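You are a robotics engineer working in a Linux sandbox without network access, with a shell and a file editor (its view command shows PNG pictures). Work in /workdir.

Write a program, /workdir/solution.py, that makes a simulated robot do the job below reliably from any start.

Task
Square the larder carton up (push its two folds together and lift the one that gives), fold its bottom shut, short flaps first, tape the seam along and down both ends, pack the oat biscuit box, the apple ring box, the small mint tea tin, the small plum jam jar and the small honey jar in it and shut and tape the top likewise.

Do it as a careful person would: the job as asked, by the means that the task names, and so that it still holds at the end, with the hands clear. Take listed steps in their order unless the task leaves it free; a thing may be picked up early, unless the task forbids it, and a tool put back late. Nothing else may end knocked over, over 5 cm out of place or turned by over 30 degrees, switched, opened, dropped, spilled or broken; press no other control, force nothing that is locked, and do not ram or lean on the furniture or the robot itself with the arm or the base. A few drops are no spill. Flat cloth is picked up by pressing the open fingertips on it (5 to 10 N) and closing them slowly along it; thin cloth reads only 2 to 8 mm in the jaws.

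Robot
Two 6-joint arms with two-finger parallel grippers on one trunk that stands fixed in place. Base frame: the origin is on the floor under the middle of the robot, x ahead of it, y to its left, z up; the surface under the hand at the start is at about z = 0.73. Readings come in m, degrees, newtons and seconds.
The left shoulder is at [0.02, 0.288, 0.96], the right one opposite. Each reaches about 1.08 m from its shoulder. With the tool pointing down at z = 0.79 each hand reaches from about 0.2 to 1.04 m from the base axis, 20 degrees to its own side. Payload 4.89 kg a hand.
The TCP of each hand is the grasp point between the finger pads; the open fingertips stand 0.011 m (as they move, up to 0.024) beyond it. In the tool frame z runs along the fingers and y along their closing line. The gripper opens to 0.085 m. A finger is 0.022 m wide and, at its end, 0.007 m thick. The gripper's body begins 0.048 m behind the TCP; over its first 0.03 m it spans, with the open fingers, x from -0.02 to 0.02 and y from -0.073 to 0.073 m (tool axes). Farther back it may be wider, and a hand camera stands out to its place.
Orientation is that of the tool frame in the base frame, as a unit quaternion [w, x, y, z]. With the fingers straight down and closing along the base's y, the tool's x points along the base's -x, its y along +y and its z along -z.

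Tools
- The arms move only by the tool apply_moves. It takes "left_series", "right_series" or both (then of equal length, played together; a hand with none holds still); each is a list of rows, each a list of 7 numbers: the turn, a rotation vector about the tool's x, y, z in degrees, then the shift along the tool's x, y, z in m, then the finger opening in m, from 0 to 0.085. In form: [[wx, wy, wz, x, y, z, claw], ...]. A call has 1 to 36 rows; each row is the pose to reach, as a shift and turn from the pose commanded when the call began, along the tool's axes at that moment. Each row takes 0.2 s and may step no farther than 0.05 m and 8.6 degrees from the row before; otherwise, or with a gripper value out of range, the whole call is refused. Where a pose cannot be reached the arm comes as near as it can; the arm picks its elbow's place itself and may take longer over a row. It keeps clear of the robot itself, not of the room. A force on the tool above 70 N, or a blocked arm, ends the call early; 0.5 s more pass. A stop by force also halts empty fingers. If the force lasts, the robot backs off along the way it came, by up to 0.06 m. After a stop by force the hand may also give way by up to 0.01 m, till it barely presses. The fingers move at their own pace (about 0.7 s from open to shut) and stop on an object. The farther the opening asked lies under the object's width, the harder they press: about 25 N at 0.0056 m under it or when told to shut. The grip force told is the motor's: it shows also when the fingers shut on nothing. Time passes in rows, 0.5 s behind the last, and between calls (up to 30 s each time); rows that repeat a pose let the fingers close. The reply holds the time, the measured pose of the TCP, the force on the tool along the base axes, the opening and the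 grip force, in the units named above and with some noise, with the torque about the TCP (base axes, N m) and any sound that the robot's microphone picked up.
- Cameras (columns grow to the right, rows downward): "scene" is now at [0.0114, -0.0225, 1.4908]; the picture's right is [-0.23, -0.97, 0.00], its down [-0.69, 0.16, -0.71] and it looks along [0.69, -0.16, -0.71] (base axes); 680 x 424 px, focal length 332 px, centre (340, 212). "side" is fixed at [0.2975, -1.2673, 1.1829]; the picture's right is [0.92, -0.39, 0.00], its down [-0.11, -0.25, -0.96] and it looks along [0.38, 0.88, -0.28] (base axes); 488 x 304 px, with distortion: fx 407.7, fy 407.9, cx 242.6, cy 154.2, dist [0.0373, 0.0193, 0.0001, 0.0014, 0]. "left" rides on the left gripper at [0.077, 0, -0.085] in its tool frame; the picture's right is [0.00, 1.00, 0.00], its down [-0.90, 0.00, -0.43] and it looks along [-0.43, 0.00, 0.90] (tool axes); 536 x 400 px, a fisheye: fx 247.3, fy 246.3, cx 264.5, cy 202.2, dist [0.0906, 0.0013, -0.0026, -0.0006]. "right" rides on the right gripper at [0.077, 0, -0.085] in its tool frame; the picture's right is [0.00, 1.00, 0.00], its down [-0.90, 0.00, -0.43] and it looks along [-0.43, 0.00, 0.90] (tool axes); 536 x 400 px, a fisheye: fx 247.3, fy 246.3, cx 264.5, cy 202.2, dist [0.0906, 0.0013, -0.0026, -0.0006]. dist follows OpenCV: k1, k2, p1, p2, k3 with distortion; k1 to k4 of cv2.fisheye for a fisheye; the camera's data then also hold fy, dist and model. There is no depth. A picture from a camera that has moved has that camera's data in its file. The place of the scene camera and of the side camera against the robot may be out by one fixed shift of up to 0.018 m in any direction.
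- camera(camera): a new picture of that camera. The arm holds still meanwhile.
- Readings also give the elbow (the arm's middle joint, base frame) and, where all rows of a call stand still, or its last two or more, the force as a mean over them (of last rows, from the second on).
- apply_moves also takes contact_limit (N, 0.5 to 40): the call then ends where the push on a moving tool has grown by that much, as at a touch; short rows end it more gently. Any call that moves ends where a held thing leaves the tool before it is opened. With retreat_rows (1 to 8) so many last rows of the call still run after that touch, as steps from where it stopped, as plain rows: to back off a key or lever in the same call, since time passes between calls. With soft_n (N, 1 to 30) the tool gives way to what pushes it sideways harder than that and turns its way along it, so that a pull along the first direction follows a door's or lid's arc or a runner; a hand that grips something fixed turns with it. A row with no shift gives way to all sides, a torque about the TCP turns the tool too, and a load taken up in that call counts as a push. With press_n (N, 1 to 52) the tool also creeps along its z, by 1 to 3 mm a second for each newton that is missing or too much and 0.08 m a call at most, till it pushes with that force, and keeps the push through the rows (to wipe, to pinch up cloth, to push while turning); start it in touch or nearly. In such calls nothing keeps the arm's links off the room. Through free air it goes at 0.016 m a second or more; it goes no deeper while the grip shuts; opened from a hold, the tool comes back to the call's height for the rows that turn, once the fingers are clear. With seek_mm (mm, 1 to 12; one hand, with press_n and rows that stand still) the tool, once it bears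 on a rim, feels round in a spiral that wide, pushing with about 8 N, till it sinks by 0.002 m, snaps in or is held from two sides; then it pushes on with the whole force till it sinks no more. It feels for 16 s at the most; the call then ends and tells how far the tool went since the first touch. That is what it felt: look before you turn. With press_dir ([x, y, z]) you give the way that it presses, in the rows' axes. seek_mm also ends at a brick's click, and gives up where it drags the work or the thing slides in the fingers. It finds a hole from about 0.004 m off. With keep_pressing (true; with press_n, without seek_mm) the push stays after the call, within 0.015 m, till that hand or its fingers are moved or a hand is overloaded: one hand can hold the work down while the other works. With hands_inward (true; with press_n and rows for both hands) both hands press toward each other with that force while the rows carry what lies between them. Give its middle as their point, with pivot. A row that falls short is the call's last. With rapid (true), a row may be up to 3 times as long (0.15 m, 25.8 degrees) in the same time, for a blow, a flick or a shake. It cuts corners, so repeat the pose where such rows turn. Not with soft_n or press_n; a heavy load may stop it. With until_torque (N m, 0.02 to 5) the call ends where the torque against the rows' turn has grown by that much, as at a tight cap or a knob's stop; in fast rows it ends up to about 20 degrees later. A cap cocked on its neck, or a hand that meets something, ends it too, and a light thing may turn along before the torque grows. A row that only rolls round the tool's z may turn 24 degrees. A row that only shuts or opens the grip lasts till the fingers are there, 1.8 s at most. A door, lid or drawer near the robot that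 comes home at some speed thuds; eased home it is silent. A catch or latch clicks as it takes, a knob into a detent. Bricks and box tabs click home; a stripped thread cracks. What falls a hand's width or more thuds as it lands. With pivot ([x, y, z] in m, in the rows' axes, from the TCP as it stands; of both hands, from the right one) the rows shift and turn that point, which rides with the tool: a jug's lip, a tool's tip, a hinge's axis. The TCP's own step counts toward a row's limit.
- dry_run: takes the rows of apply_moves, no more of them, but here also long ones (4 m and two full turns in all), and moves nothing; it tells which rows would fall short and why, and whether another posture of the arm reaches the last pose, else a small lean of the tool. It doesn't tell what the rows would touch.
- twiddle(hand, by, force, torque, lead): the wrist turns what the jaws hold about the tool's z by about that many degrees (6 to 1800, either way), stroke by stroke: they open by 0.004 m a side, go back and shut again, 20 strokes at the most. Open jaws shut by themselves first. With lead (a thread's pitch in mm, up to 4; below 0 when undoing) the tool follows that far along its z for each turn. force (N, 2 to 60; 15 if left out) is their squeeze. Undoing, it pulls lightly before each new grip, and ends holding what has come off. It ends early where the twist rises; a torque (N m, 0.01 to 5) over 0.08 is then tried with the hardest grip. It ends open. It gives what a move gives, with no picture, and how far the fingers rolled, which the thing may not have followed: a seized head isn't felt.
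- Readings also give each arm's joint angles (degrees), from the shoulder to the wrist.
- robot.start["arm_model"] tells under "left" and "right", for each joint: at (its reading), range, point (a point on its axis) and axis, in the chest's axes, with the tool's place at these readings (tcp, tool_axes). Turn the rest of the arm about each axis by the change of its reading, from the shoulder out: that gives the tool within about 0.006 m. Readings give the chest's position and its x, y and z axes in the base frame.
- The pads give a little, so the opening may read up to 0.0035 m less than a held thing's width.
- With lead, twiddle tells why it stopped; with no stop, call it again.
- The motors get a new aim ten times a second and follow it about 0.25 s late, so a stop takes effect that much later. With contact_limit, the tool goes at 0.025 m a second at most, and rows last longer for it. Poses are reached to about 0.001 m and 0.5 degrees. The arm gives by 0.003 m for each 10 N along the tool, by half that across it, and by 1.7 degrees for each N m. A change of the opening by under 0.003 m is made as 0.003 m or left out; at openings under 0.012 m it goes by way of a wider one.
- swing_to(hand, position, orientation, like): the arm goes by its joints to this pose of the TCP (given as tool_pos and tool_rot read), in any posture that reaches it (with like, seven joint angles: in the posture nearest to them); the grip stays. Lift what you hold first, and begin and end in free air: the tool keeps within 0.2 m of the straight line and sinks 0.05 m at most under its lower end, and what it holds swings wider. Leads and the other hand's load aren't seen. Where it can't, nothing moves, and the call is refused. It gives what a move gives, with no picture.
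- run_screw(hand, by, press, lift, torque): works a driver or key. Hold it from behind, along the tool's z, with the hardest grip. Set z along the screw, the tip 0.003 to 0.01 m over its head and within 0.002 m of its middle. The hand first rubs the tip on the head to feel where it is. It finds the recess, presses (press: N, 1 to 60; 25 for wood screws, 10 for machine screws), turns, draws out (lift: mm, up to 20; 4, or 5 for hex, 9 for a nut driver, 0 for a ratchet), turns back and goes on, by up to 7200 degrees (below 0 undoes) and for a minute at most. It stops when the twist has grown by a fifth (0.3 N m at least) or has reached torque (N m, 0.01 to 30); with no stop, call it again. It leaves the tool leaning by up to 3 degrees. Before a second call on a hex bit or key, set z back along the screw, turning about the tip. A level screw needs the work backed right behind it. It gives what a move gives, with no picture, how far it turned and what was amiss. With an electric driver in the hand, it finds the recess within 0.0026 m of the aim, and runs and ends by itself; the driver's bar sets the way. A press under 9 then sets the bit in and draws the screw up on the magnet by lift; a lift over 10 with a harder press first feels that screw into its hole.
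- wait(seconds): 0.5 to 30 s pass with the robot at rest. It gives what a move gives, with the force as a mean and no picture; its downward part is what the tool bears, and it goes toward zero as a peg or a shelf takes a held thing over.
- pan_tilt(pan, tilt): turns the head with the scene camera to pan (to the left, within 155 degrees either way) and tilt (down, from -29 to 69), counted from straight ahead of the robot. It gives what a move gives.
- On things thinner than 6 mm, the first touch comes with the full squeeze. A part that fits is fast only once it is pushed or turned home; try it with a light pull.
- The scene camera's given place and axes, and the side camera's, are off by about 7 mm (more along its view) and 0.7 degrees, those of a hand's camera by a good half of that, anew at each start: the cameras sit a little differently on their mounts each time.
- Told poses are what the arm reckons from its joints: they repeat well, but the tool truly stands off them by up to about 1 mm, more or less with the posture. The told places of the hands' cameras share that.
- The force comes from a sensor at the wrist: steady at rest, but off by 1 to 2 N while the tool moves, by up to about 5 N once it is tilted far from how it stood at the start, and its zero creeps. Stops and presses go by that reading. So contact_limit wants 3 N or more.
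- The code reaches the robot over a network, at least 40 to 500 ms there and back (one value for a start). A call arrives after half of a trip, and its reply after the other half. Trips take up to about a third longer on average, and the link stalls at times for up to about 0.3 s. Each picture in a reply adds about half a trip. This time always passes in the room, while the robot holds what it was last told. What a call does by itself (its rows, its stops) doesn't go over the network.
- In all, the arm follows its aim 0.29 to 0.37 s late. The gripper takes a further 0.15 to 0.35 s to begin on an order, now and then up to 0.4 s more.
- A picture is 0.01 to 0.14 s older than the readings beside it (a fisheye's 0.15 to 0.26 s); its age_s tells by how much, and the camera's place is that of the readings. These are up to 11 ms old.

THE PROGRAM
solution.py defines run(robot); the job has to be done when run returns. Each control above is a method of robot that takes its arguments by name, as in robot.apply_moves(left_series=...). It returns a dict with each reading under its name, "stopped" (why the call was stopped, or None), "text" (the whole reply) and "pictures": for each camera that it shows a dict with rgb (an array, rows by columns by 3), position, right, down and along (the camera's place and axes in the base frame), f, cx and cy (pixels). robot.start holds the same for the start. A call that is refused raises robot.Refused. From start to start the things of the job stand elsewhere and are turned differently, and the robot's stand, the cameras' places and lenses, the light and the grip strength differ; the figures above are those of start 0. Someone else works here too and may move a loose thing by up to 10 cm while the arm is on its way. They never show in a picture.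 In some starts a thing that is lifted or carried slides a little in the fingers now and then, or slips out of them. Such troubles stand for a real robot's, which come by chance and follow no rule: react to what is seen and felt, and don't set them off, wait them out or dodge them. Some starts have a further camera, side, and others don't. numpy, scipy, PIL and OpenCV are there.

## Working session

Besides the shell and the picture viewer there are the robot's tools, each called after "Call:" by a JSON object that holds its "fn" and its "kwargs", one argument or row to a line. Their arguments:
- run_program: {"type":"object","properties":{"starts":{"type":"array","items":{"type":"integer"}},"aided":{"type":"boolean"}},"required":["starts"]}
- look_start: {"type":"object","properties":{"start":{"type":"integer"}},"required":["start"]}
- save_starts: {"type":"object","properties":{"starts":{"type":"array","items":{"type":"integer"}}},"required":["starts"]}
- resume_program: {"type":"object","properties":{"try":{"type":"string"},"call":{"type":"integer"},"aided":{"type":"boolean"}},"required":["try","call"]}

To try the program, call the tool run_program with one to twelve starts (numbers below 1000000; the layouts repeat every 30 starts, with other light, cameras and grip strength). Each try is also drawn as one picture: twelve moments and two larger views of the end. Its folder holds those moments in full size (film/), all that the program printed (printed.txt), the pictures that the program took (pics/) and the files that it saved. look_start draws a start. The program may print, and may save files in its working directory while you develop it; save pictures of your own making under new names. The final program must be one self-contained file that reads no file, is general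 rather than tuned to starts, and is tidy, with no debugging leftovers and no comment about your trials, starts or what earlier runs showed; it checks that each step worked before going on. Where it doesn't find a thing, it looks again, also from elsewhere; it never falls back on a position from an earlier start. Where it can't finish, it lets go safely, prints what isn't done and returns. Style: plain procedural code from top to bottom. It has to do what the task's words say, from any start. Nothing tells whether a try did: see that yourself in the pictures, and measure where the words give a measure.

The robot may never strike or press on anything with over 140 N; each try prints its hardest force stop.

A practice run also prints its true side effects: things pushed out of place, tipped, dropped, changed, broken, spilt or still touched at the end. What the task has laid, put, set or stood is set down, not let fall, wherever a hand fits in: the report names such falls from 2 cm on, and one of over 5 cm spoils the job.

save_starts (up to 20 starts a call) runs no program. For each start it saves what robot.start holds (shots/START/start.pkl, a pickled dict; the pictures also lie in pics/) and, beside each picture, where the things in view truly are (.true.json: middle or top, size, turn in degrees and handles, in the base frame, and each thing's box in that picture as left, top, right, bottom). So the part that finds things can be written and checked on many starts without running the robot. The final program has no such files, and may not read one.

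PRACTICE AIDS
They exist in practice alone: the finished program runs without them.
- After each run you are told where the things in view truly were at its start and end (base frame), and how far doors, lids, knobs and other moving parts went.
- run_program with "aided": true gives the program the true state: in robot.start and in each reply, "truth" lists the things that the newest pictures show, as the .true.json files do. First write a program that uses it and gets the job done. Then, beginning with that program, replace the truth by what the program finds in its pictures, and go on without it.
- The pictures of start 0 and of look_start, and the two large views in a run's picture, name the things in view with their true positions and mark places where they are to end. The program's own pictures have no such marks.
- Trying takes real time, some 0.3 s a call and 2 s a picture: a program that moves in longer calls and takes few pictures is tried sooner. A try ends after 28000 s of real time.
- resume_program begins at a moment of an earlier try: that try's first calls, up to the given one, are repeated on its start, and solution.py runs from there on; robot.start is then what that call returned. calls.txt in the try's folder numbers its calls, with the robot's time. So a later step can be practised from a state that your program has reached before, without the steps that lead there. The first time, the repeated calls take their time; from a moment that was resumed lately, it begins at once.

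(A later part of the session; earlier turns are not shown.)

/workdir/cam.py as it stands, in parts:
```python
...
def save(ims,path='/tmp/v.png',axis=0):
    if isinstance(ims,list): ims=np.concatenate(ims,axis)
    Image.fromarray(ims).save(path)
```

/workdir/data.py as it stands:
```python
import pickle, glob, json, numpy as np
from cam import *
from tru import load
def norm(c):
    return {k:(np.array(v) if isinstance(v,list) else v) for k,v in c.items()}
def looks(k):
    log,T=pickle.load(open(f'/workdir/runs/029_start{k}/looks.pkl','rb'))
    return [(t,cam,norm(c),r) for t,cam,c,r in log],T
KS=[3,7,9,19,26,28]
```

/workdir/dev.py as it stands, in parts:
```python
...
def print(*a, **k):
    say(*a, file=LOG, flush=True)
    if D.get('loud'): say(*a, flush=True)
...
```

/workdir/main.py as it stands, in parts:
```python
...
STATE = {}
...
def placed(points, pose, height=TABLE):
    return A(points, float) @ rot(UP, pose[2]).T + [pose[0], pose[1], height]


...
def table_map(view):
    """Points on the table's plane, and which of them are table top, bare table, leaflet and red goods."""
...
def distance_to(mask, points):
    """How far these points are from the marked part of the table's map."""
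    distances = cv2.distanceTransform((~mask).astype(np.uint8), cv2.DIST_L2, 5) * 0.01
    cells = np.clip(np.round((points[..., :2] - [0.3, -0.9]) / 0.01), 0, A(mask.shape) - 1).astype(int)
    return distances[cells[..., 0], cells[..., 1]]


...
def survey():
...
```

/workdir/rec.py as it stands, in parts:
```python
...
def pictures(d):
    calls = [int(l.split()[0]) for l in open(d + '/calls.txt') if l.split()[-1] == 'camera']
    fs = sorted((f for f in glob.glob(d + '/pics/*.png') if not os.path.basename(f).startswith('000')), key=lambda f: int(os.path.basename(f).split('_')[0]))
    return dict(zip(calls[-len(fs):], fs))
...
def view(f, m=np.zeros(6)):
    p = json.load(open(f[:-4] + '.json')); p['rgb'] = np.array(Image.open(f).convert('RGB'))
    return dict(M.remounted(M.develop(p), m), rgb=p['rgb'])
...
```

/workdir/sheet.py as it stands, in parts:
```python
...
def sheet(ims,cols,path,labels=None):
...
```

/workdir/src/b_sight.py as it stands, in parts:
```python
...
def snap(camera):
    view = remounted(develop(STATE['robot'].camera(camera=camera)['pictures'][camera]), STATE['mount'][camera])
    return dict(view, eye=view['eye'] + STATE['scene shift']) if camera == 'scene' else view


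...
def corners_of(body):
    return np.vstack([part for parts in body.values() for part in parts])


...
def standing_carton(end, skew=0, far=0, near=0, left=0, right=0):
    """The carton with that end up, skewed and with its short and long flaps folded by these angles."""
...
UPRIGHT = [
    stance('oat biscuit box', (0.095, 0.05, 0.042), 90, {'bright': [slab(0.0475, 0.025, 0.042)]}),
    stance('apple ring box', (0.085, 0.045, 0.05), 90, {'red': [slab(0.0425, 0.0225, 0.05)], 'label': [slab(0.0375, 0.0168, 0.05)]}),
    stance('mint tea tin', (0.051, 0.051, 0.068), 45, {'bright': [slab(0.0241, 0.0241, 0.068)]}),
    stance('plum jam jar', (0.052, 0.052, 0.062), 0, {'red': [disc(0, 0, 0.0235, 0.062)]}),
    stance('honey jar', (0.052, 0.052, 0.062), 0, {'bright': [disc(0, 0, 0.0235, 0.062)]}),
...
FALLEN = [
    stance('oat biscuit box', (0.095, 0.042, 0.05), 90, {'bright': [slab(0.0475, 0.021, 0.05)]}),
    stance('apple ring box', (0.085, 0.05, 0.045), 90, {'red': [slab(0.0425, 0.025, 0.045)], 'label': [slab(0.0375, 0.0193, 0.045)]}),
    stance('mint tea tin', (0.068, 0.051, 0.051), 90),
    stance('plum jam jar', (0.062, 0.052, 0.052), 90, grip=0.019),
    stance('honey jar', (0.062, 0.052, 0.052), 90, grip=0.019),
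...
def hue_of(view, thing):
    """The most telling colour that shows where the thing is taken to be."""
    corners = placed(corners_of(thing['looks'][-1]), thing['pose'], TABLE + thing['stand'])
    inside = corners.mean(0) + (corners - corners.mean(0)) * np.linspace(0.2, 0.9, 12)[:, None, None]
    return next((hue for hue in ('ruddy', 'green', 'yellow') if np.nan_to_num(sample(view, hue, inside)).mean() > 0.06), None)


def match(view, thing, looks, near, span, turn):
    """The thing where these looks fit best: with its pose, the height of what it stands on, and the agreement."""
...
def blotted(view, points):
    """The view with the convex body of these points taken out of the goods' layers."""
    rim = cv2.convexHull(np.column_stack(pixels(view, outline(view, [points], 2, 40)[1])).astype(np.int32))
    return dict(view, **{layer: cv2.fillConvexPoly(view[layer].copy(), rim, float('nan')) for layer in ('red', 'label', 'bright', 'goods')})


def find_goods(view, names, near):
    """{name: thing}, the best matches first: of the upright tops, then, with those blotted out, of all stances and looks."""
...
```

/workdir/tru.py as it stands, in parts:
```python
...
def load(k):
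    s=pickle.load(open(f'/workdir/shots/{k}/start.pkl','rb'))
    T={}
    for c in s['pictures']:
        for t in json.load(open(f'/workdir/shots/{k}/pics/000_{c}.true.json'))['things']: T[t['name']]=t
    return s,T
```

View /workdir/runs/064_start102/film.png

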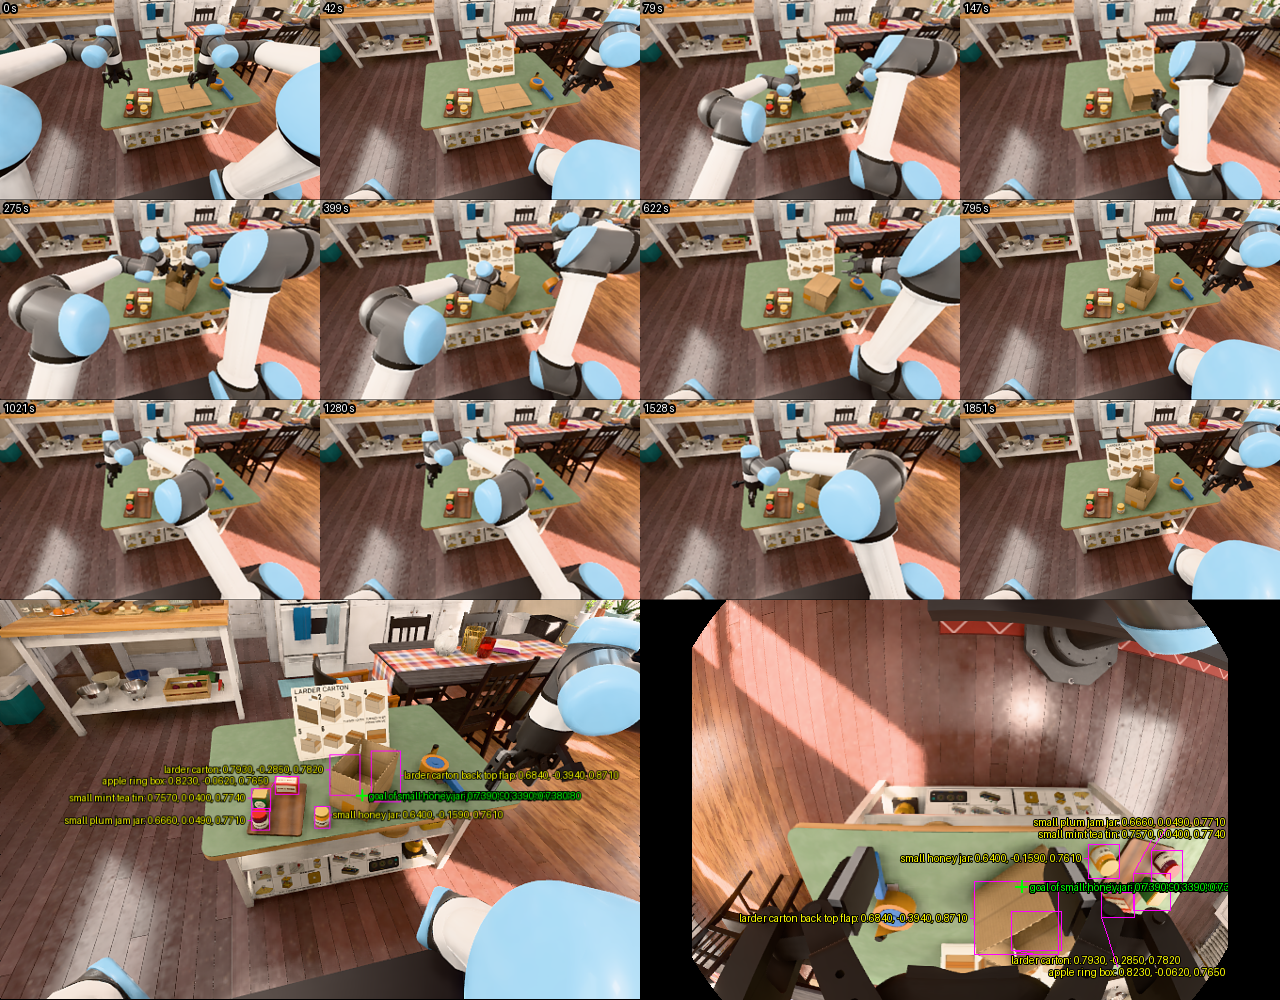

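```bash
cd /workdir; cat runs/064_start102/printed.txt; cat rec.py; cat dev.py; cat sheet.py; ls runs/064_start102/pics | wc -l; ls runs/064_start102/pics | grep png | tr '\n' ' '
```

```text
pack the apple ring box: the apple ring box is not to be seen
pack the apple ring box: the apple ring box is not to be seen
pack the apple ring box: the apple ring box is not to be seen
pack the apple ring box: the apple ring box is not to be seen
Not done: pack the apple ring box; pack the mint tea tin; pack the plum jam jar; pack the honey jar; fold the top shut; tape the top
"""Offline access to the pictures and log of a run."""
import glob, json, os, re, numpy as np
from PIL import Image
import main as M
A = np.array
def pictures(d):
    calls = [int(l.split()[0]) for l in open(d + '/calls.txt') if l.split()[-1] == 'camera']
    fs = sorted((f for f in glob.glob(d + '/pics/*.png') if not os.path.basename(f).startswith('000')), key=lambda f: int(os.path.basename(f).split('_')[0]))
    return dict(zip(calls[-len(fs):], fs))
def nums(s): return A([float(x) for x in re.findall(r'-?\d+\.?\d*(?:e-?\d+)?', s)])
def mount(d):
    for l in open(d + '/log.txt'):
        if 'calibration' in l: v = nums(l.split('calibration:')[1]); m = np.append(v[3:6] / 1000, v[6:9])
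    return m
def view(f, m=np.zeros(6)):
    p = json.load(open(f[:-4] + '.json')); p['rgb'] = np.array(Image.open(f).convert('RGB'))
    return dict(M.remounted(M.develop(p), m), rgb=p['rgb'])
def entries(d, tag):
    L = open(d + '/log.txt').read().split('\n'); step = ''
    for i, l in enumerate(L):
        if l.startswith('=='): step = l[3:].split(' (')[0] if 'gun in hand' not in l else step
        m = re.match(r' +#(\d+) \d+s ' + tag + r': (.*)', l)
        if m: yield int(m.group(1)), step, m.group(2), L[i + 1]
import sys, os, pickle, time, traceback, glob, re
sys.path.insert(0, '/workdir')
import numpy as np, cv2
from PIL import Image
import main as M
from main import STATE, A
np.set_printoptions(suppress=True, precision=4, linewidth=200)
LOG = open('log.txt', 'w')
say = print
def print(*a, **k):
    say(*a, file=LOG, flush=True)
    if D.get('loud'): say(*a, flush=True)
D = {'n': 0, 'truth': {}, 'shots': {}, 'sounds': [], 'k': 0}

class Proxy:
    def __init__(self, robot):
        self.robot, self.start, self.Refused = robot, robot.start, robot.Refused
    def __getattr__(self, name):
        def call(**kw):
            r = getattr(self.robot, name)(**kw)
            if name != 'dry_run': D['n'] += 1
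            D['t'] = r.get('time_s', D.get('t'))
            m = re.search(r'heard[^:]*: ?([^\n]*)', r.get('text', ''))
            if m: D['sounds'].append(m.group(1)[:60])
            if name == 'apply_moves' and re.search('short|reach|limit|itself', r['text']) and not r.get('stopped'): print(f"  #{D['n']} TEXT", r['text'][:300].replace('\n', ' '))
            if r.get('stopped') and 'as much as' not in r['stopped']: print(f"  #{D['n']} STOP", r['stopped'][:200])
            if name == 'camera' and r.get('truth'):
                t = r['truth']; D['truth'] = {x['name']: x for x in (t['things'] if isinstance(t, dict) else t)}
                for n, x in D['truth'].items():
                    if 'now' in x or 'goal' in n or 'inside' in n or 'centre' not in x: continue
                    was = D.setdefault('was', {}).get(n); D['was'][n] = x['centre']
                    if was and np.linalg.norm(np.subtract(was, x['centre'])) > 0.006: print(f"     moved {n[-12:]} by {fmt(np.subtract(x['centre'], was))} to {x['centre']} {x.get('yaw')} {x.get('tilt')}")
            return r
        return call

def fmt(v):
    if isinstance(v, (float, np.floating)): return f'{v:.4g}' if abs(v) < 1 else f'{v:.1f}'
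    if isinstance(v, np.ndarray): return '[' + ' '.join(fmt(float(np.round(x, 4))) for x in v.ravel()) + ']'
    if isinstance(v, (list, tuple)): return '(' + ' '.join(map(fmt, v)) + ')'
    if isinstance(v, dict): return '{' + ', '.join(f'{k[:5]}:{fmt(x)}' for k, x in v.items()) + '}'
    return str(v)

def hinges():
    T = D['truth']
    return ' '.join(f"{''.join(w[0] for w in n.split()[2:])}={t['now']:.0f}" for n, t in sorted(T.items()) if 'now' in t) + ' ' + \
        ' '.join(f"{t['centre']} {t['yaw']} {t['tilt']}" for n, t in T.items() if n == 'larder carton')

def overlay(view, body, pose):
    im = view['rgb'].copy()
    for parts in body.values():
        c, r = M.pixels(view, sum(M.outline(view, [M.placed(p, pose) for p in parts], 0.5, 100)) / 2)
        for a, b in zip(c, r): cv2.circle(im, (int(round(a)), int(round(b))), 0, (255, 0, 255), -1)
    return im

def shoot(*cams):
    for c in cams:
        if c in STATE['robot'].start.get('pictures', {}) or c != 'side':
            try: STATE['robot'].camera(camera=c)
            except Exception as e: print('no', c)
            if D['truth'] and c == 'scene': print('     truth', hinges())

def note(tag, *vals, view=None, body=None, pose=None, image=None):
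    snd = (' heard: ' + ' | '.join(D['sounds'])) if D['sounds'] else ''
    D['sounds'] = []
    if tag == 'arrived' and np.linalg.norm(vals[1]) < 2.5 and np.linalg.norm(vals[2]) < 0.6: D['sounds'] = [snd[8:]] if snd else []; return
    print(f"  #{D['n']} {D.get('t', 0):.0f}s {tag}:", *map(fmt, vals), snd, flush=True)
    if view is not None:
        if pose is None: pose = next(v for v in vals if isinstance(v, np.ndarray))
        image = overlay(view, body, pose)
        if D['truth'] and tag in ('carton',): print('     truth', hinges())
        for name in ['tape gun'] * (tag == 'gun') + [v for v in vals if isinstance(v, str)]:
            for n, t in D['truth'].items():
                if name in n and 'goal' not in n: print('     truth', n, t.get('centre'), t.get('yaw'))
    if image is not None:
        Image.fromarray(image).save(f"o_{D['n']:03d}_{tag.replace(' ', '_')}.png")
    shoot(*D['shots'].get(tag, ()))

def checkpoint(tag, **kw):
    pickle.dump(({k: v for k, v in STATE.items() if k not in ('robot', 'reply')}, D['n'], D['k'], kw), open(f"state_{D['n']}.pkl", 'wb'))
    print(f"== {tag} (call {D['n']}, {D.get('t', 0):.0f}s, cpu {time.process_time():.0f})", flush=True)

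develop = M.develop
M.develop = lambda p: dict(develop(p), rgb=p['rgb'])
M.note, M.checkpoint = note, checkpoint

def start(robot, resume=None, shots={}, loud=False):
    D['loud'] = loud
    M.begin(Proxy(robot)) if not resume else None
    D['shots'] = shots
    if resume:
        run, n = resume
        state, D['n'], D['k'], kw = pickle.load(open(glob.glob(f'/workdir/runs/{run}*/state_{n}.pkl')[0], 'rb'))
        STATE.update({'heard': '', 'put down': {}, 'tabs': set(), 'push': 43, 'shoves': [], 'goods': {}, 'gun offset': np.zeros(3), **state}, robot=Proxy(robot), reply=robot.start)
        return kw

def steps(until=None):
    while D['k'] < len(M.STEPS):
        name, step = M.STEPS[D['k']]
        checkpoint(name)
        if name == until: return
        for _ in range(4):
            if attempt(step, name): break
            M.back_off()
        else:
            say('GAVE UP', name); return
        D['k'] += 1
    checkpoint('end'); say('DONE', D.get('t'))

def attempt(step, name=''):
    try:
        step()
        return True
    except Exception as e:
        at = ' '.join(f'{f.name}:{f.lineno}' for f in traceback.extract_tb(e.__traceback__)[1:])
        print(f"FAILED at #{D['n']} {name}: {e!r} @{at}")
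        if not D.get('loud'): say(f"#{D['n']} {name}: {str(e)[:90]}")
        for c in ('scene', 'left', 'right'):
            Image.fromarray(STATE['robot'].camera(camera=c)['pictures'][c]['rgb']).save(f"o_{D['n']:03d}_fail_{c}.png")
        print('     truth', hinges())
M.print = print

def where(tag, *hands):
    for h in hands or ('left', 'right'):
        p, R, _ = M.read_aim(h); r = STATE['reply']
        print(f"  #{D['n']} {tag} {h} p={fmt(p)} err={fmt((p - STATE[h][0]) * 1000)} rot={fmt(M.turn_between(STATE[h][1], R))} F={fmt(M.force(h))} w={r[h + '_width']} q={np.round(r[h + '_joint angles']).astype(int)}")

def trace(*cams):
    play = M.play
    def traced(way, **kw):
        out = play(way, **kw)
        where('', *way[0]); shoot(*cams)
        return out
    M.play = traced

def dry(hand, *aims):
    p, R, _ = STATE[hand]
    rows = [[*M.turn_between(R, a[1]).tolist(), *(R.T @ (a[0] - p)).tolist(), float(a[2])] for a in aims]
    r = STATE['robot'].dry_run(**{hand + '_series': rows})
    return r.get('text', r) if isinstance(r, dict) else r
import pickle,sys,numpy as np
from PIL import Image,ImageDraw
def sheet(ims,cols,path,labels=None):
    w=max(i.width for i in ims);h=max(i.height for i in ims)
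    rows=(len(ims)+cols-1)//cols
    S=Image.new('RGB',(w*cols,h*rows))
    for k,i in enumerate(ims):
        S.paste(i,((k%cols)*w,(k//cols)*h))
        if labels:
            d=ImageDraw.Draw(S); d.rectangle(((k%cols)*w,(k//cols)*h,(k%cols)*w+6*len(str(labels[k]))+6,(k//cols)*h+12),fill=(0,0,0)); d.text(((k%cols)*w+3,(k//cols)*h+1),str(labels[k]),fill=(255,255,0))
    S.save(path)
158
000_left.png 000_right.png 000_scene.png 000_side.png 004_scene.png 007_right.png 010_right.png 014_right.png 017_scene.png 018_scene.png 021_right.png 060_right.png 062_right.png 078_right.png 080_right.png 094_right.png 120_right.png 122_right.png 130_right.png 132_right.png 140_right.png 142_left.png 179_right.png 188_right.png 189_right.png 192_right.png 205_right.png 207_right.png 221_right.png 223_right.png 225_right.png 227_right.png 231_scene.png 233_left.png 245_right.png 247_scene.png 249_left.png 261_right.png 263_right.png 278_right.png 280_right.png 284_right.png 288_right.png 291_right.png 293_right.png 296_right.png 298_right.png 301_right.png 303_right.png 309_right.png 311_right.png 314_right.png 317_right.png 320_right.png 322_right.png 324_right.png 326_right.png 329_right.png 331_right.png 335_right.png 337_right.png 341_right.png 344_right.png 346_right.png 349_right.png 351_right.png 353_right.png 355_right.png 358_right.png 362_right.png 364_right.png 367_right.png 371_right.png 373_right.png 375_right.png 377_right.png 379_right.png 382_right.png 384_right.png 
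```

```bash
cd /workdir; cat > t102.py <<'E'
import numpy as np, main as M, rec
from PIL import Image
from sheet import sheet
np.set_printoptions(suppress=True, precision=3, linewidth=200)
d='runs/064_start102/pics/'
v=rec.view(d+'018_scene.png')
T=M.table_map(v); M.STATE['table']=T
im=np.zeros(T['top'].shape+(3,),np.uint8); im[T['top']]=(90,90,90); im[T['bare']]=(0,140,0); im[T['leaflet']]=(255,255,255); im[T['red']]=(255,0,0)
i,j=int((0.823-0.3)/0.01),int((-0.062+0.9)/0.01); im[i,j]=(0,0,255)
print('dist',M.distance_to(T['top']&~T['leaflet'],np.array([0.823,-0.062])))
ims=[Image.fromarray(im[::-1,::-1]).resize((640,400),0),Image.fromarray(v['rgb'])]
for n in ('223','225','263','278'):
    v=rec.view(d+n+'_right.png'); ims.append(Image.fromarray(v['rgb']))
    for way in M.UPRIGHT[1:2]+M.FALLEN[1:2]:
        for looks in way['looks']:
            t=M.match(v,way,looks,[0.8,-0.05,0],0.22,way['turn']); print(n,list(looks),t['pose'],t['stand'],round(t['score'],2),t['coloured'],M.hue_of(v,t))
sheet(ims,2,'/tmp/v.png')
E
python t102.py
```

```text
dist 0.0
223 ['red', 'label'] [ 0.825 -0.07  73.114] 0.01 0.13 True ruddy
223 ['goods'] [ 0.73  -0.071 73.599] 0.01 0.0 False yellow
223 ['red', 'label'] [ 0.826 -0.067 75.654] 0.01 0.12 True ruddy
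223 ['goods'] [ 0.731 -0.067 75.954] 0.01 0.0 False yellow
225 ['red', 'label'] [ 0.826 -0.064 75.557] 0.01 0.84 True ruddy
225 ['goods'] [ 0.825 -0.064 75.351] 0.01 0.79 True ruddy
225 ['red', 'label'] [ 0.827 -0.066 76.136] 0.01 0.54 True ruddy
225 ['goods'] [ 0.827 -0.065 74.537] 0.01 0.93 True ruddy
263 ['red', 'label'] [  0.672   0.056 -75.398] 0.0 0.12 True ruddy
263 ['goods'] [  0.716   0.144 -14.585] 0.0 0.0 False yellow
263 ['red', 'label'] [  0.661   0.053 -52.02 ] 0.01 0.14 True ruddy
263 ['goods'] [  0.716   0.142 -14.786] 0.0 0.0 False yellow
278 ['red', 'label'] [ 0.826 -0.07  72.417] 0.01 0.12 True ruddy
278 ['goods'] [  0.671   0.035 -83.862] 0.01 0.54 True ruddy
278 ['red', 'label'] [ 0.828 -0.066 76.128] 0.01 0.11 True ruddy
278 ['goods'] [  0.666   0.06  -83.306] 0.01 0.5 True ruddy
```

View /tmp/v.png

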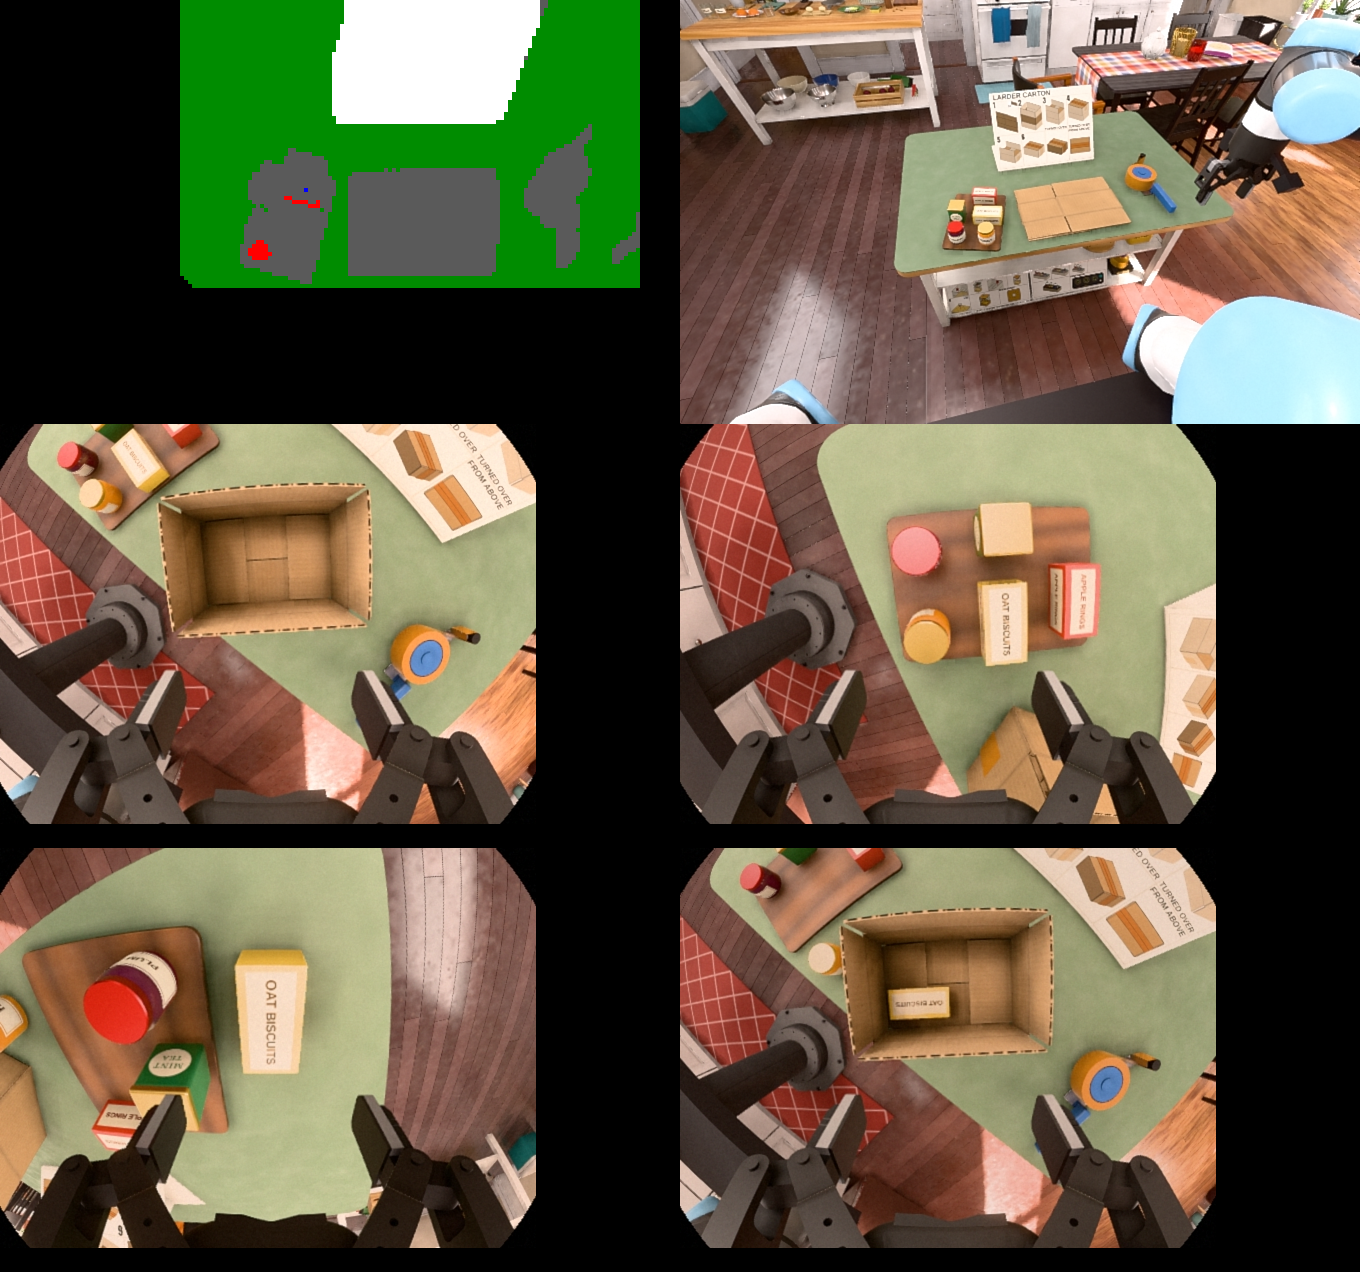

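```bash
cd /workdir; cat > t102.py <<'E'
import numpy as np, main as M, rec
from PIL import Image
from sheet import sheet
np.set_printoptions(suppress=True, precision=3, linewidth=200)
d='runs/064_start102/pics/'
v=rec.view(d+'018_scene.png')
T=M.table_map(v); M.STATE['table']=T
ims=[]
names=list(M.PLACES)[1:]
for n in ('280','284','288','291','293','296'):
    v=rec.view(d+n+'_right.png'); ims.append(Image.fromarray(v['rgb']))
    for way in M.UPRIGHT[1:2]+M.FALLEN[1:2]:
        for looks in way['looks']:
            t=M.match(v,way,looks,[0.82,-0.06,0],0.22,way['turn']); print(n,list(looks),t['pose'],t['stand'],round(t['score'],2),t['coloured'],M.hue_of(v,t))
    v=M.blotted(v,M.placed(M.corners_of(M.standing_carton('top')),[0.739,-0.339,-45]))
    print('  ->',{k:(t['pose'],t['size'][2],round(t['score'],2),t['coloured']) for k,t in M.find_goods(v,names,np.array([0.82,-0.06,0])).items()})
sheet(ims,2,'/tmp/v.png')
E
python t102.py
```

```text
280 ['red', 'label'] [ 0.826 -0.065 75.274] 0.01 0.82 True ruddy
280 ['goods'] [ 0.825 -0.064 74.812] 0.01 0.83 True ruddy
280 ['red', 'label'] [ 0.828 -0.066 75.549] 0.01 0.56 True ruddy
280 ['goods'] [ 0.827 -0.065 74.56 ] 0.01 0.96 True ruddy
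  -> {'plum jam jar': (array([0.669, 0.048, 0.   ]), np.float64(0.062), np.float32(0.96), False), 'mint tea tin': (array([  0.76 ,   0.038, -15.002]), np.float64(0.068), np.float32(0.94), False), 'honey jar': (array([ 0.642, -0.162,  0.   ]), np.float64(0.062), np.float32(0.89), True), 'apple ring box': (array([ 0.827, -0.065, 74.56 ]), np.float64(0.045), np.float32(0.96), True)}
284 ['red', 'label'] [  0.845  -0.049 -14.859] 0.01 0.29 True ruddy
284 ['goods'] [ 0.763  0.052 79.854] 0.01 0.0 False None
284 ['red', 'label'] [  0.847  -0.052 -14.702] 0.01 0.28 True ruddy
284 ['goods'] [ 0.764  0.051 75.598] 0.01 0.0 False None
  -> {'plum jam jar': (array([0.663, 0.048, 0.   ]), np.float64(0.062), np.float32(1.0), True), 'mint tea tin': (array([  0.754,   0.039, -15.169]), np.float64(0.068), np.float32(0.94), False), 'honey jar': (array([ 0.636, -0.162,  0.   ]), np.float64(0.062), np.float32(0.93), True)}
288 ['red', 'label'] [ 0.825 -0.064 75.312] 0.01 0.87 True ruddy
288 ['goods'] [ 0.826 -0.064 74.539] 0.01 0.97 True ruddy
288 ['red', 'label'] [ 0.822 -0.066 75.221] 0.01 0.44 True ruddy
288 ['goods'] [ 0.825 -0.068 74.647] 0.01 0.84 True ruddy
  -> {'mint tea tin': (array([  0.759,   0.038, -14.702]), np.float64(0.068), np.float32(1.0), False), 'plum jam jar': (array([0.67 , 0.047, 0.   ]), np.float64(0.062), np.float32(1.0), True), 'honey jar': (array([ 0.642, -0.161,  0.   ]), np.float64(0.062), np.float32(0.88), True), 'apple ring box': (array([ 0.825, -0.064, 75.312]), np.float64(0.05), np.float32(0.87), True)}
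291 ['red', 'label'] [ 0.825 -0.066 75.359] 0.01 0.46 True ruddy
291 ['goods'] [ 0.819 -0.06  76.306] 0.01 0.47 True ruddy
291 ['red', 'label'] [ 0.827 -0.071 71.584] 0.01 0.36 True ruddy
291 ['goods'] [ 0.754  0.021 74.66 ] 0.01 0.0 False green
  -> {'mint tea tin': (array([  0.759,   0.039, -14.951]), np.float64(0.068), np.float32(1.0), True), 'plum jam jar': (array([0.669, 0.048, 0.   ]), np.float64(0.062), np.float32(0.89), True), 'honey jar': (array([ 0.667, -0.098, -0.   ]), np.float64(0.062), np.float32(0.83), True)}
293 ['red', 'label'] [ 0.828 -0.065 75.763] 0.01 0.28 True ruddy
293 ['goods'] [ 0.768  0.014 68.865] 0.01 0.0 False green
293 ['red', 'label'] [ 0.833 -0.069 74.445] 0.01 0.3 True ruddy
293 ['goods'] [  0.646  -0.183 -82.714] 0.0 0.0 False yellow
  -> {'plum jam jar': (array([0.669, 0.047, 0.   ]), np.float64(0.062), np.float32(1.0), True), 'mint tea tin': (array([  0.76 ,   0.038, -14.958]), np.float64(0.068), np.float32(0.99), True), 'honey jar': (array([ 0.635, -0.097,  0.   ]), np.float64(0.062), np.float32(0.73), True)}
296 ['red', 'label'] [ 0.827 -0.065 75.46 ] 0.01 0.46 True ruddy
296 ['goods'] [ 0.827 -0.066 75.55 ] 0.01 0.47 True ruddy
296 ['red', 'label'] [ 0.829 -0.064 75.787] 0.01 0.33 True ruddy
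296 ['goods'] [ 0.829 -0.066 75.284] 0.01 0.49 True ruddy
  -> {'honey jar': (array([ 0.643, -0.162,  0.   ]), np.float64(0.062), np.float32(0.85), False)}
```

View /tmp/v.png

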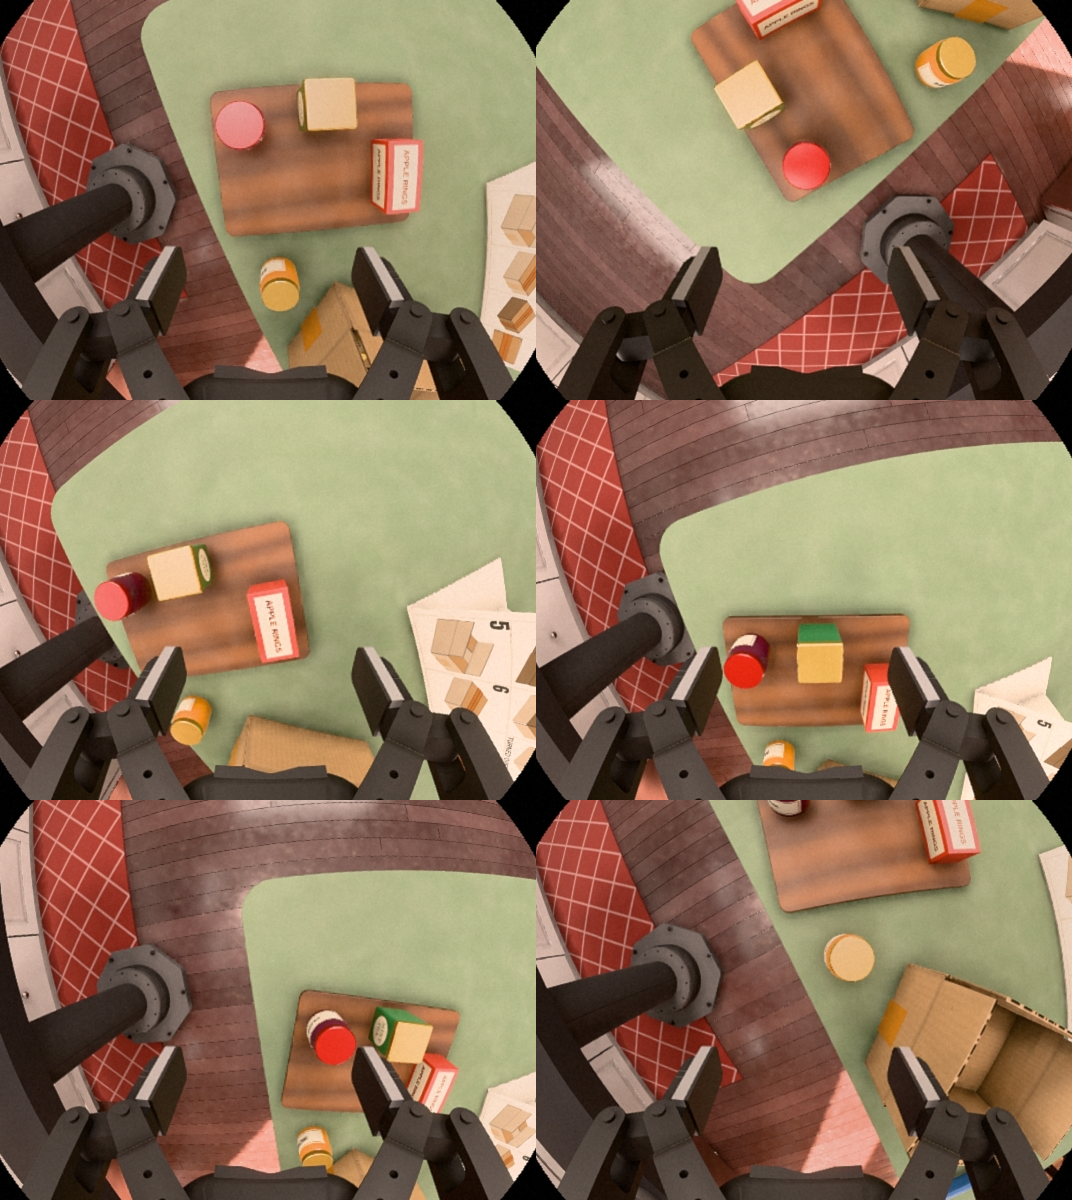

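```bash
cd /workdir; cat > t102b.py <<'E'
import numpy as np, main as M, rec, json, pickle, sys
from PIL import Image
from sheet import sheet
np.set_printoptions(suppress=True, precision=4, linewidth=200)
d='runs/064_start102'
P=[f for _,f in sorted(rec.pictures(d).items())]
class R:
    i=0
    def camera(self,camera):
        f=P[R.i]; R.i+=1; assert camera in f,(camera,f)
        p=json.load(open(f[:-4]+'.json')); p['rgb']=np.array(Image.open(f).convert('RGB')); return {'pictures':{camera:p}}
M.STATE.update({'robot':R(),'goods':{},'scene shift':np.zeros(3),'mount':{c:np.zeros(6) for c in ('scene','left','right')}})
M.park=lambda *a:None; M.look=lambda h,*a:M.snap(h)
M.survey(); S=M.STATE
print(S['scene shift'],S['mount']['right'],S['last seen']['honey jar'],S['work'])
T=S['table']
im=np.zeros(T['top'].shape+(3,),np.uint8); im[T['top']]=(90,90,90); im[T['bare']]=(0,140,0); im[T['leaflet']]=(255,255,255); im[T['red']]=(255,0,0)
i,j=int((0.823-0.3)/0.01),int((-0.062+0.9)/0.01); im[i,j]=(0,0,255)
print('dist',M.distance_to(T['top']&~T['leaflet'],np.array([0.823,-0.062])))
Image.fromarray(im[::-1,::-1]).resize((640,400),0).save('/tmp/v.png')
for n in ('225','280','288'):
    v=rec.view(d+'/pics/'+n+'_right.png',S['mount']['right'])
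    v=M.blotted(v,M.placed(M.corners_of(M.standing_carton('top')),[0.739,-0.339,-45]))
    print(n,{k:(t['pose'],float(t['size'][2]),round(float(t['score']),2),t['coloured']) for k,t in M.find_goods(v,list(M.PLACES)[1:],S['last seen']['honey jar']).items()})
E
python t102b.py
```

```text
[ 0.0111 -0.0023  0.    ] [-0.0001  0.0004  0.002   0.3402 -0.7164  0.2681] [0.69 0.03 0.73] [  0.74  -0.34 -45.  ]
dist 0.04
225 {'plum jam jar': (array([0.6663, 0.0494, 0.    ]), 0.062, 0.97, False), 'mint tea tin': (array([  0.7564,   0.039 , -15.5253]), 0.068, 0.95, False), 'honey jar': (array([ 0.6422, -0.0445, -0.    ]), 0.062, 0.97, True)}
280 {'plum jam jar': (array([0.6664, 0.0491, 0.    ]), 0.062, 0.96, False), 'mint tea tin': (array([  0.757 ,   0.0388, -15.5512]), 0.068, 0.94, False), 'honey jar': (array([ 0.6384, -0.1582,  0.    ]), 0.062, 0.89, True)}
288 {'mint tea tin': (array([  0.7577,   0.0407, -14.6088]), 0.068, 1.0, False), 'plum jam jar': (array([0.6678, 0.0504, 0.    ]), 0.062, 1.0, True), 'honey jar': (array([ 0.6397, -0.1558,  0.    ]), 0.062, 0.88, True)}
```

View /tmp/v.png

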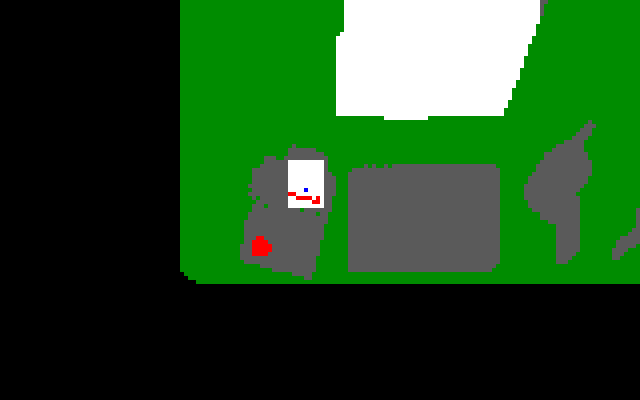

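```bash
cd /workdir; cat tru.py; ls shots | wc -l; ls shots | sort -n | tr '\n' ' '; ls shots/12 shots/12/pics; cat t_leaf.py; cat t_hue2.py; cat ed.py
```

```text
import pickle,json,numpy as np
def load(k):
    s=pickle.load(open(f'/workdir/shots/{k}/start.pkl','rb'))
    T={}
    for c in s['pictures']:
        for t in json.load(open(f'/workdir/shots/{k}/pics/000_{c}.true.json'))['things']: T[t['name']]=t
    return s,T
30
0 1 2 3 4 5 6 7 8 9 10 11 12 13 14 15 16 17 18 19 20 21 22 23 24 25 26 27 28 29 shots/12:
pics
start.pkl

shots/12/pics:
000_left.json
000_left.png
000_left.true.json
000_right.json
000_right.png
000_right.true.json
000_scene.json
000_scene.png
000_scene.true.json
000_side.json
000_side.png
000_side.true.json
import pickle
from main import *
from tru import load
from data import norm
C=pickle.load(open('coarse.pkl','rb'))
LEAF=[('white',np.vstack([box([-0.212,0.212],[0],[0.0]),box([-0.212,0.212],[0.145],[0.26])]))]
L={}
for k in range(30):
    s,T=load(k); v=develop(norm(s['pictures']['scene']))
    c=C[k][0]
    p,sc=search(v,LEAF,[*placed([0.07,0.25,0],c)[:2],-90 if k!=28 else -45],0.25,45,0.015)
    L[k]=p; print(k,p.round(3),round(float(sc),2), 'rel carton',((np.append(p[:2]-c[:2],0))@rot(UP,c[2]))[:2].round(2))
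pickle.dump(L,open('leaf.pkl','wb'))
import pickle, numpy as np, main as M, time, rec, sys
M.STATE['table']={'top':np.ones((100,160),bool),'leaflet':np.zeros((100,160),bool)}
def shares(view,thing):
    c=M.placed(M.corners_of(thing['looks'][-1]),thing['pose'],M.TABLE+thing['stand']); i=c.mean(0)+(c-c.mean(0))*np.linspace(.2,.95,12)[:,None,None]
    return '/'.join(f"{np.nan_to_num(M.sample(view,h,i)).mean()*100:.0f}" for h in ('ruddy','yellow','green'))
def show(v,f,T):
    out=[]
    for n,g in f.items():
        x=T.get(n)
        out.append(f"{n[:3]} {'?' if not x else np.round((g['pose'][:2]-x[:2])*1000).astype(int)} h{g['size'][2]*1000:.0f} {g['score']:.2f} {shares(v,g)}")
    return ' | '.join(out)
if sys.argv[1]=='a':
  for k in (2,18,19):
    log,m,c=pickle.load(open(f'runs/061_start{k}/laid.pkl','rb'))
    for i,(p,t) in enumerate(log):
        if i<4 and k!=18: continue
        T={n:x['centre'] for n in M.PLACES for x in (t['things'] if isinstance(t,dict) else t) if x['name'].endswith(n) and 'goal' not in x['name']}
        v=M.remounted(M.develop(p),m); near=v['eye']+v['axes'][:,2]*0.26
        v=M.blotted(v,M.placed(M.corners_of(M.standing_carton('top')),c))
        print(k,i,show(v,M.find_goods(v,list(M.PLACES)[i//2:],near),T),flush=True)
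else:
  for d,ns,names,T in (('runs/062_start13',(283,285,288,290,293,295,297,299,301,307,311,315),3,{'plum jam jar':[0.808,0.143],'honey jar':[0.715,0.21]}),('runs/062_start26',(241,243),2,{'mint tea tin':[1.11,0.092],'plum jam jar':[1.002,0.139]})):
    P=rec.pictures(d); m=rec.mount(d)
    for n in ns:
        v=rec.view(P[n],m); print(d[-2:],n,show(v,M.find_goods(v,list(M.PLACES)[names:],np.array(list(T.values())[0])),T),flush=True)
def edit(path, *pairs):
    path = '/workdir/src/' + path + '.py' if '.' not in path else path
    s = open(path).read()
    for a, b in pairs:
        assert s.count(a) == 1, (path, s.count(a), a)
        s = s.replace(a, b)
    open(path, 'w').write(s)
def between(path, first, last, new):
    path = '/workdir/src/' + path + '.py' if '.' not in path else path
    s = open(path).read()
    assert s.count(first) == 1, (path, s.count(first), first)
    i = s.index(first); j = s.index(last, i + 1) if last else len(s)
    open(path, 'w').write(s[:i] + new + s[j:])
```

```bash
cd /workdir; cat > t_leaf2.py <<'E'
import numpy as np, main as M, rec, glob, cv2
from PIL import Image
from sheet import sheet
from tru import load
rng=np.random.default_rng(0)
items=[(int(d.split('start')[1]),sorted(glob.glob(d+'/pics/*_scene.png'))[3]) for d in sorted(glob.glob('runs/064_*'))]+[(k,f'shots/{k}/pics/000_scene.png') for k in range(30)]
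ims=[];labs=[]
for k,f in items:
    _,T=load(k%30); v=rec.view(f)
    goods=np.array([x['centre'] for n in M.PLACES for m,x in T.items() if m.endswith(n) and 'goal' not in m])
    bad=0; sizes=[]; gaps=[]
    for i in range(12):
        t=M.table_map(dict(v,eye=v['eye']+np.append(rng.uniform(-.012,.012,2),0)))
        n,_,st,_=cv2.connectedComponentsWithStats(t['leaflet'].astype(np.uint8))
        g=M.distance_to(t['leaflet'],goods).min(); gaps.append(g); sizes.append(sorted(st[1:,4])[::-1])
        if g<0.02 or i==0: keep=t
        bad+=n!=2
    print(k,'multi/none',bad,'gap %.2f..%.2f'%(min(gaps),max(gaps)),'main',min(s[0] if s else 0 for s in sizes),'second',max(s[1] if len(s)>1 else 0 for s in sizes))
    t=keep
    im=np.zeros(t['top'].shape+(3,),np.uint8); im[t['top']]=(90,90,90); im[t['bare']]=(0,140,0); im[t['leaflet']]=(255,255,255)
    for g in goods: im[int((g[0]-0.3)/0.01),int((g[1]+0.9)/0.01)]=(0,0,255)
    ims.append(Image.fromarray(im[::-1,::-1]).resize((240,150),0)); labs.append(k)
sheet(ims,6,'/tmp/v.png',labs)
E
python t_leaf2.py
```

```text
101 multi/none 0 gap 0.07..0.14 main 1155 second 0
102 multi/none 5 gap 0.00..0.20 main 1369 second 117
103 multi/none 0 gap 0.22..0.25 main 1347 second 0
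104 multi/none 0 gap 0.17..0.19 main 714 second 0
105 multi/none 0 gap 0.23..0.26 main 1014 second 0
106 multi/none 0 gap 0.25..0.26 main 1165 second 0
107 multi/none 0 gap 0.20..0.28 main 424 second 0
108 multi/none 2 gap 0.00..0.18 main 1295 second 81
109 multi/none 0 gap 0.09..0.15 main 1225 second 0
110 multi/none 1 gap 0.00..0.27 main 807 second 117
116 multi/none 0 gap 0.25..0.28 main 433 second 0
127 multi/none 0 gap 0.35..0.37 main 209 second 0
0 multi/none 0 gap 0.16..0.18 main 1436 second 0
1 multi/none 0 gap 0.12..0.14 main 904 second 0
2 multi/none 5 gap 0.00..0.27 main 478 second 99
3 multi/none 2 gap 0.00..0.21 main 147 second 99
4 multi/none 2 gap 0.00..0.14 main 1114 second 81
5 multi/none 0 gap 0.15..0.16 main 941 second 0
6 multi/none 0 gap 0.20..0.22 main 1044 second 0
7 multi/none 0 gap 0.35..0.37 main 313 second 0
8 multi/none 4 gap 0.00..0.13 main 883 second 90
9 multi/none 5 gap 0.00..0.10 main 1199 second 81
10 multi/none 0 gap 0.19..0.32 main 668 second 0
11 multi/none 0 gap 0.06..0.15 main 1278 second 0
12 multi/none 0 gap 0.20..0.22 main 1346 second 0
13 multi/none 1 gap 0.27..0.34 main 613 second 45
14 multi/none 0 gap 0.14..0.16 main 937 second 0
15 multi/none 2 gap 0.00..0.30 main 624 second 90
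16 multi/none 0 gap 0.22..0.24 main 1229 second 0
17 multi/none 6 gap 0.00..0.21 main 707 second 99
18 multi/none 2 gap 0.00..0.21 main 787 second 81
19 multi/none 0 gap 0.12..0.14 main 1035 second 0
20 multi/none 0 gap 0.26..0.28 main 550 second 0
21 multi/none 0 gap 0.12..0.22 main 225 second 0
22 multi/none 3 gap 0.24..0.26 main 401 second 100
23 multi/none 0 gap 0.27..0.29 main 859 second 0
24 multi/none 0 gap 0.19..0.21 main 977 second 0
25 multi/none 0 gap 0.14..0.16 main 1298 second 0
26 multi/none 0 gap 0.31..0.35 main 244 second 0
27 multi/none 0 gap 0.17..0.19 main 846 second 0
28 multi/none 0 gap 0.17..0.19 main 1369 second 0
29 multi/none 0 gap 0.28..0.30 main 412 second 0
```

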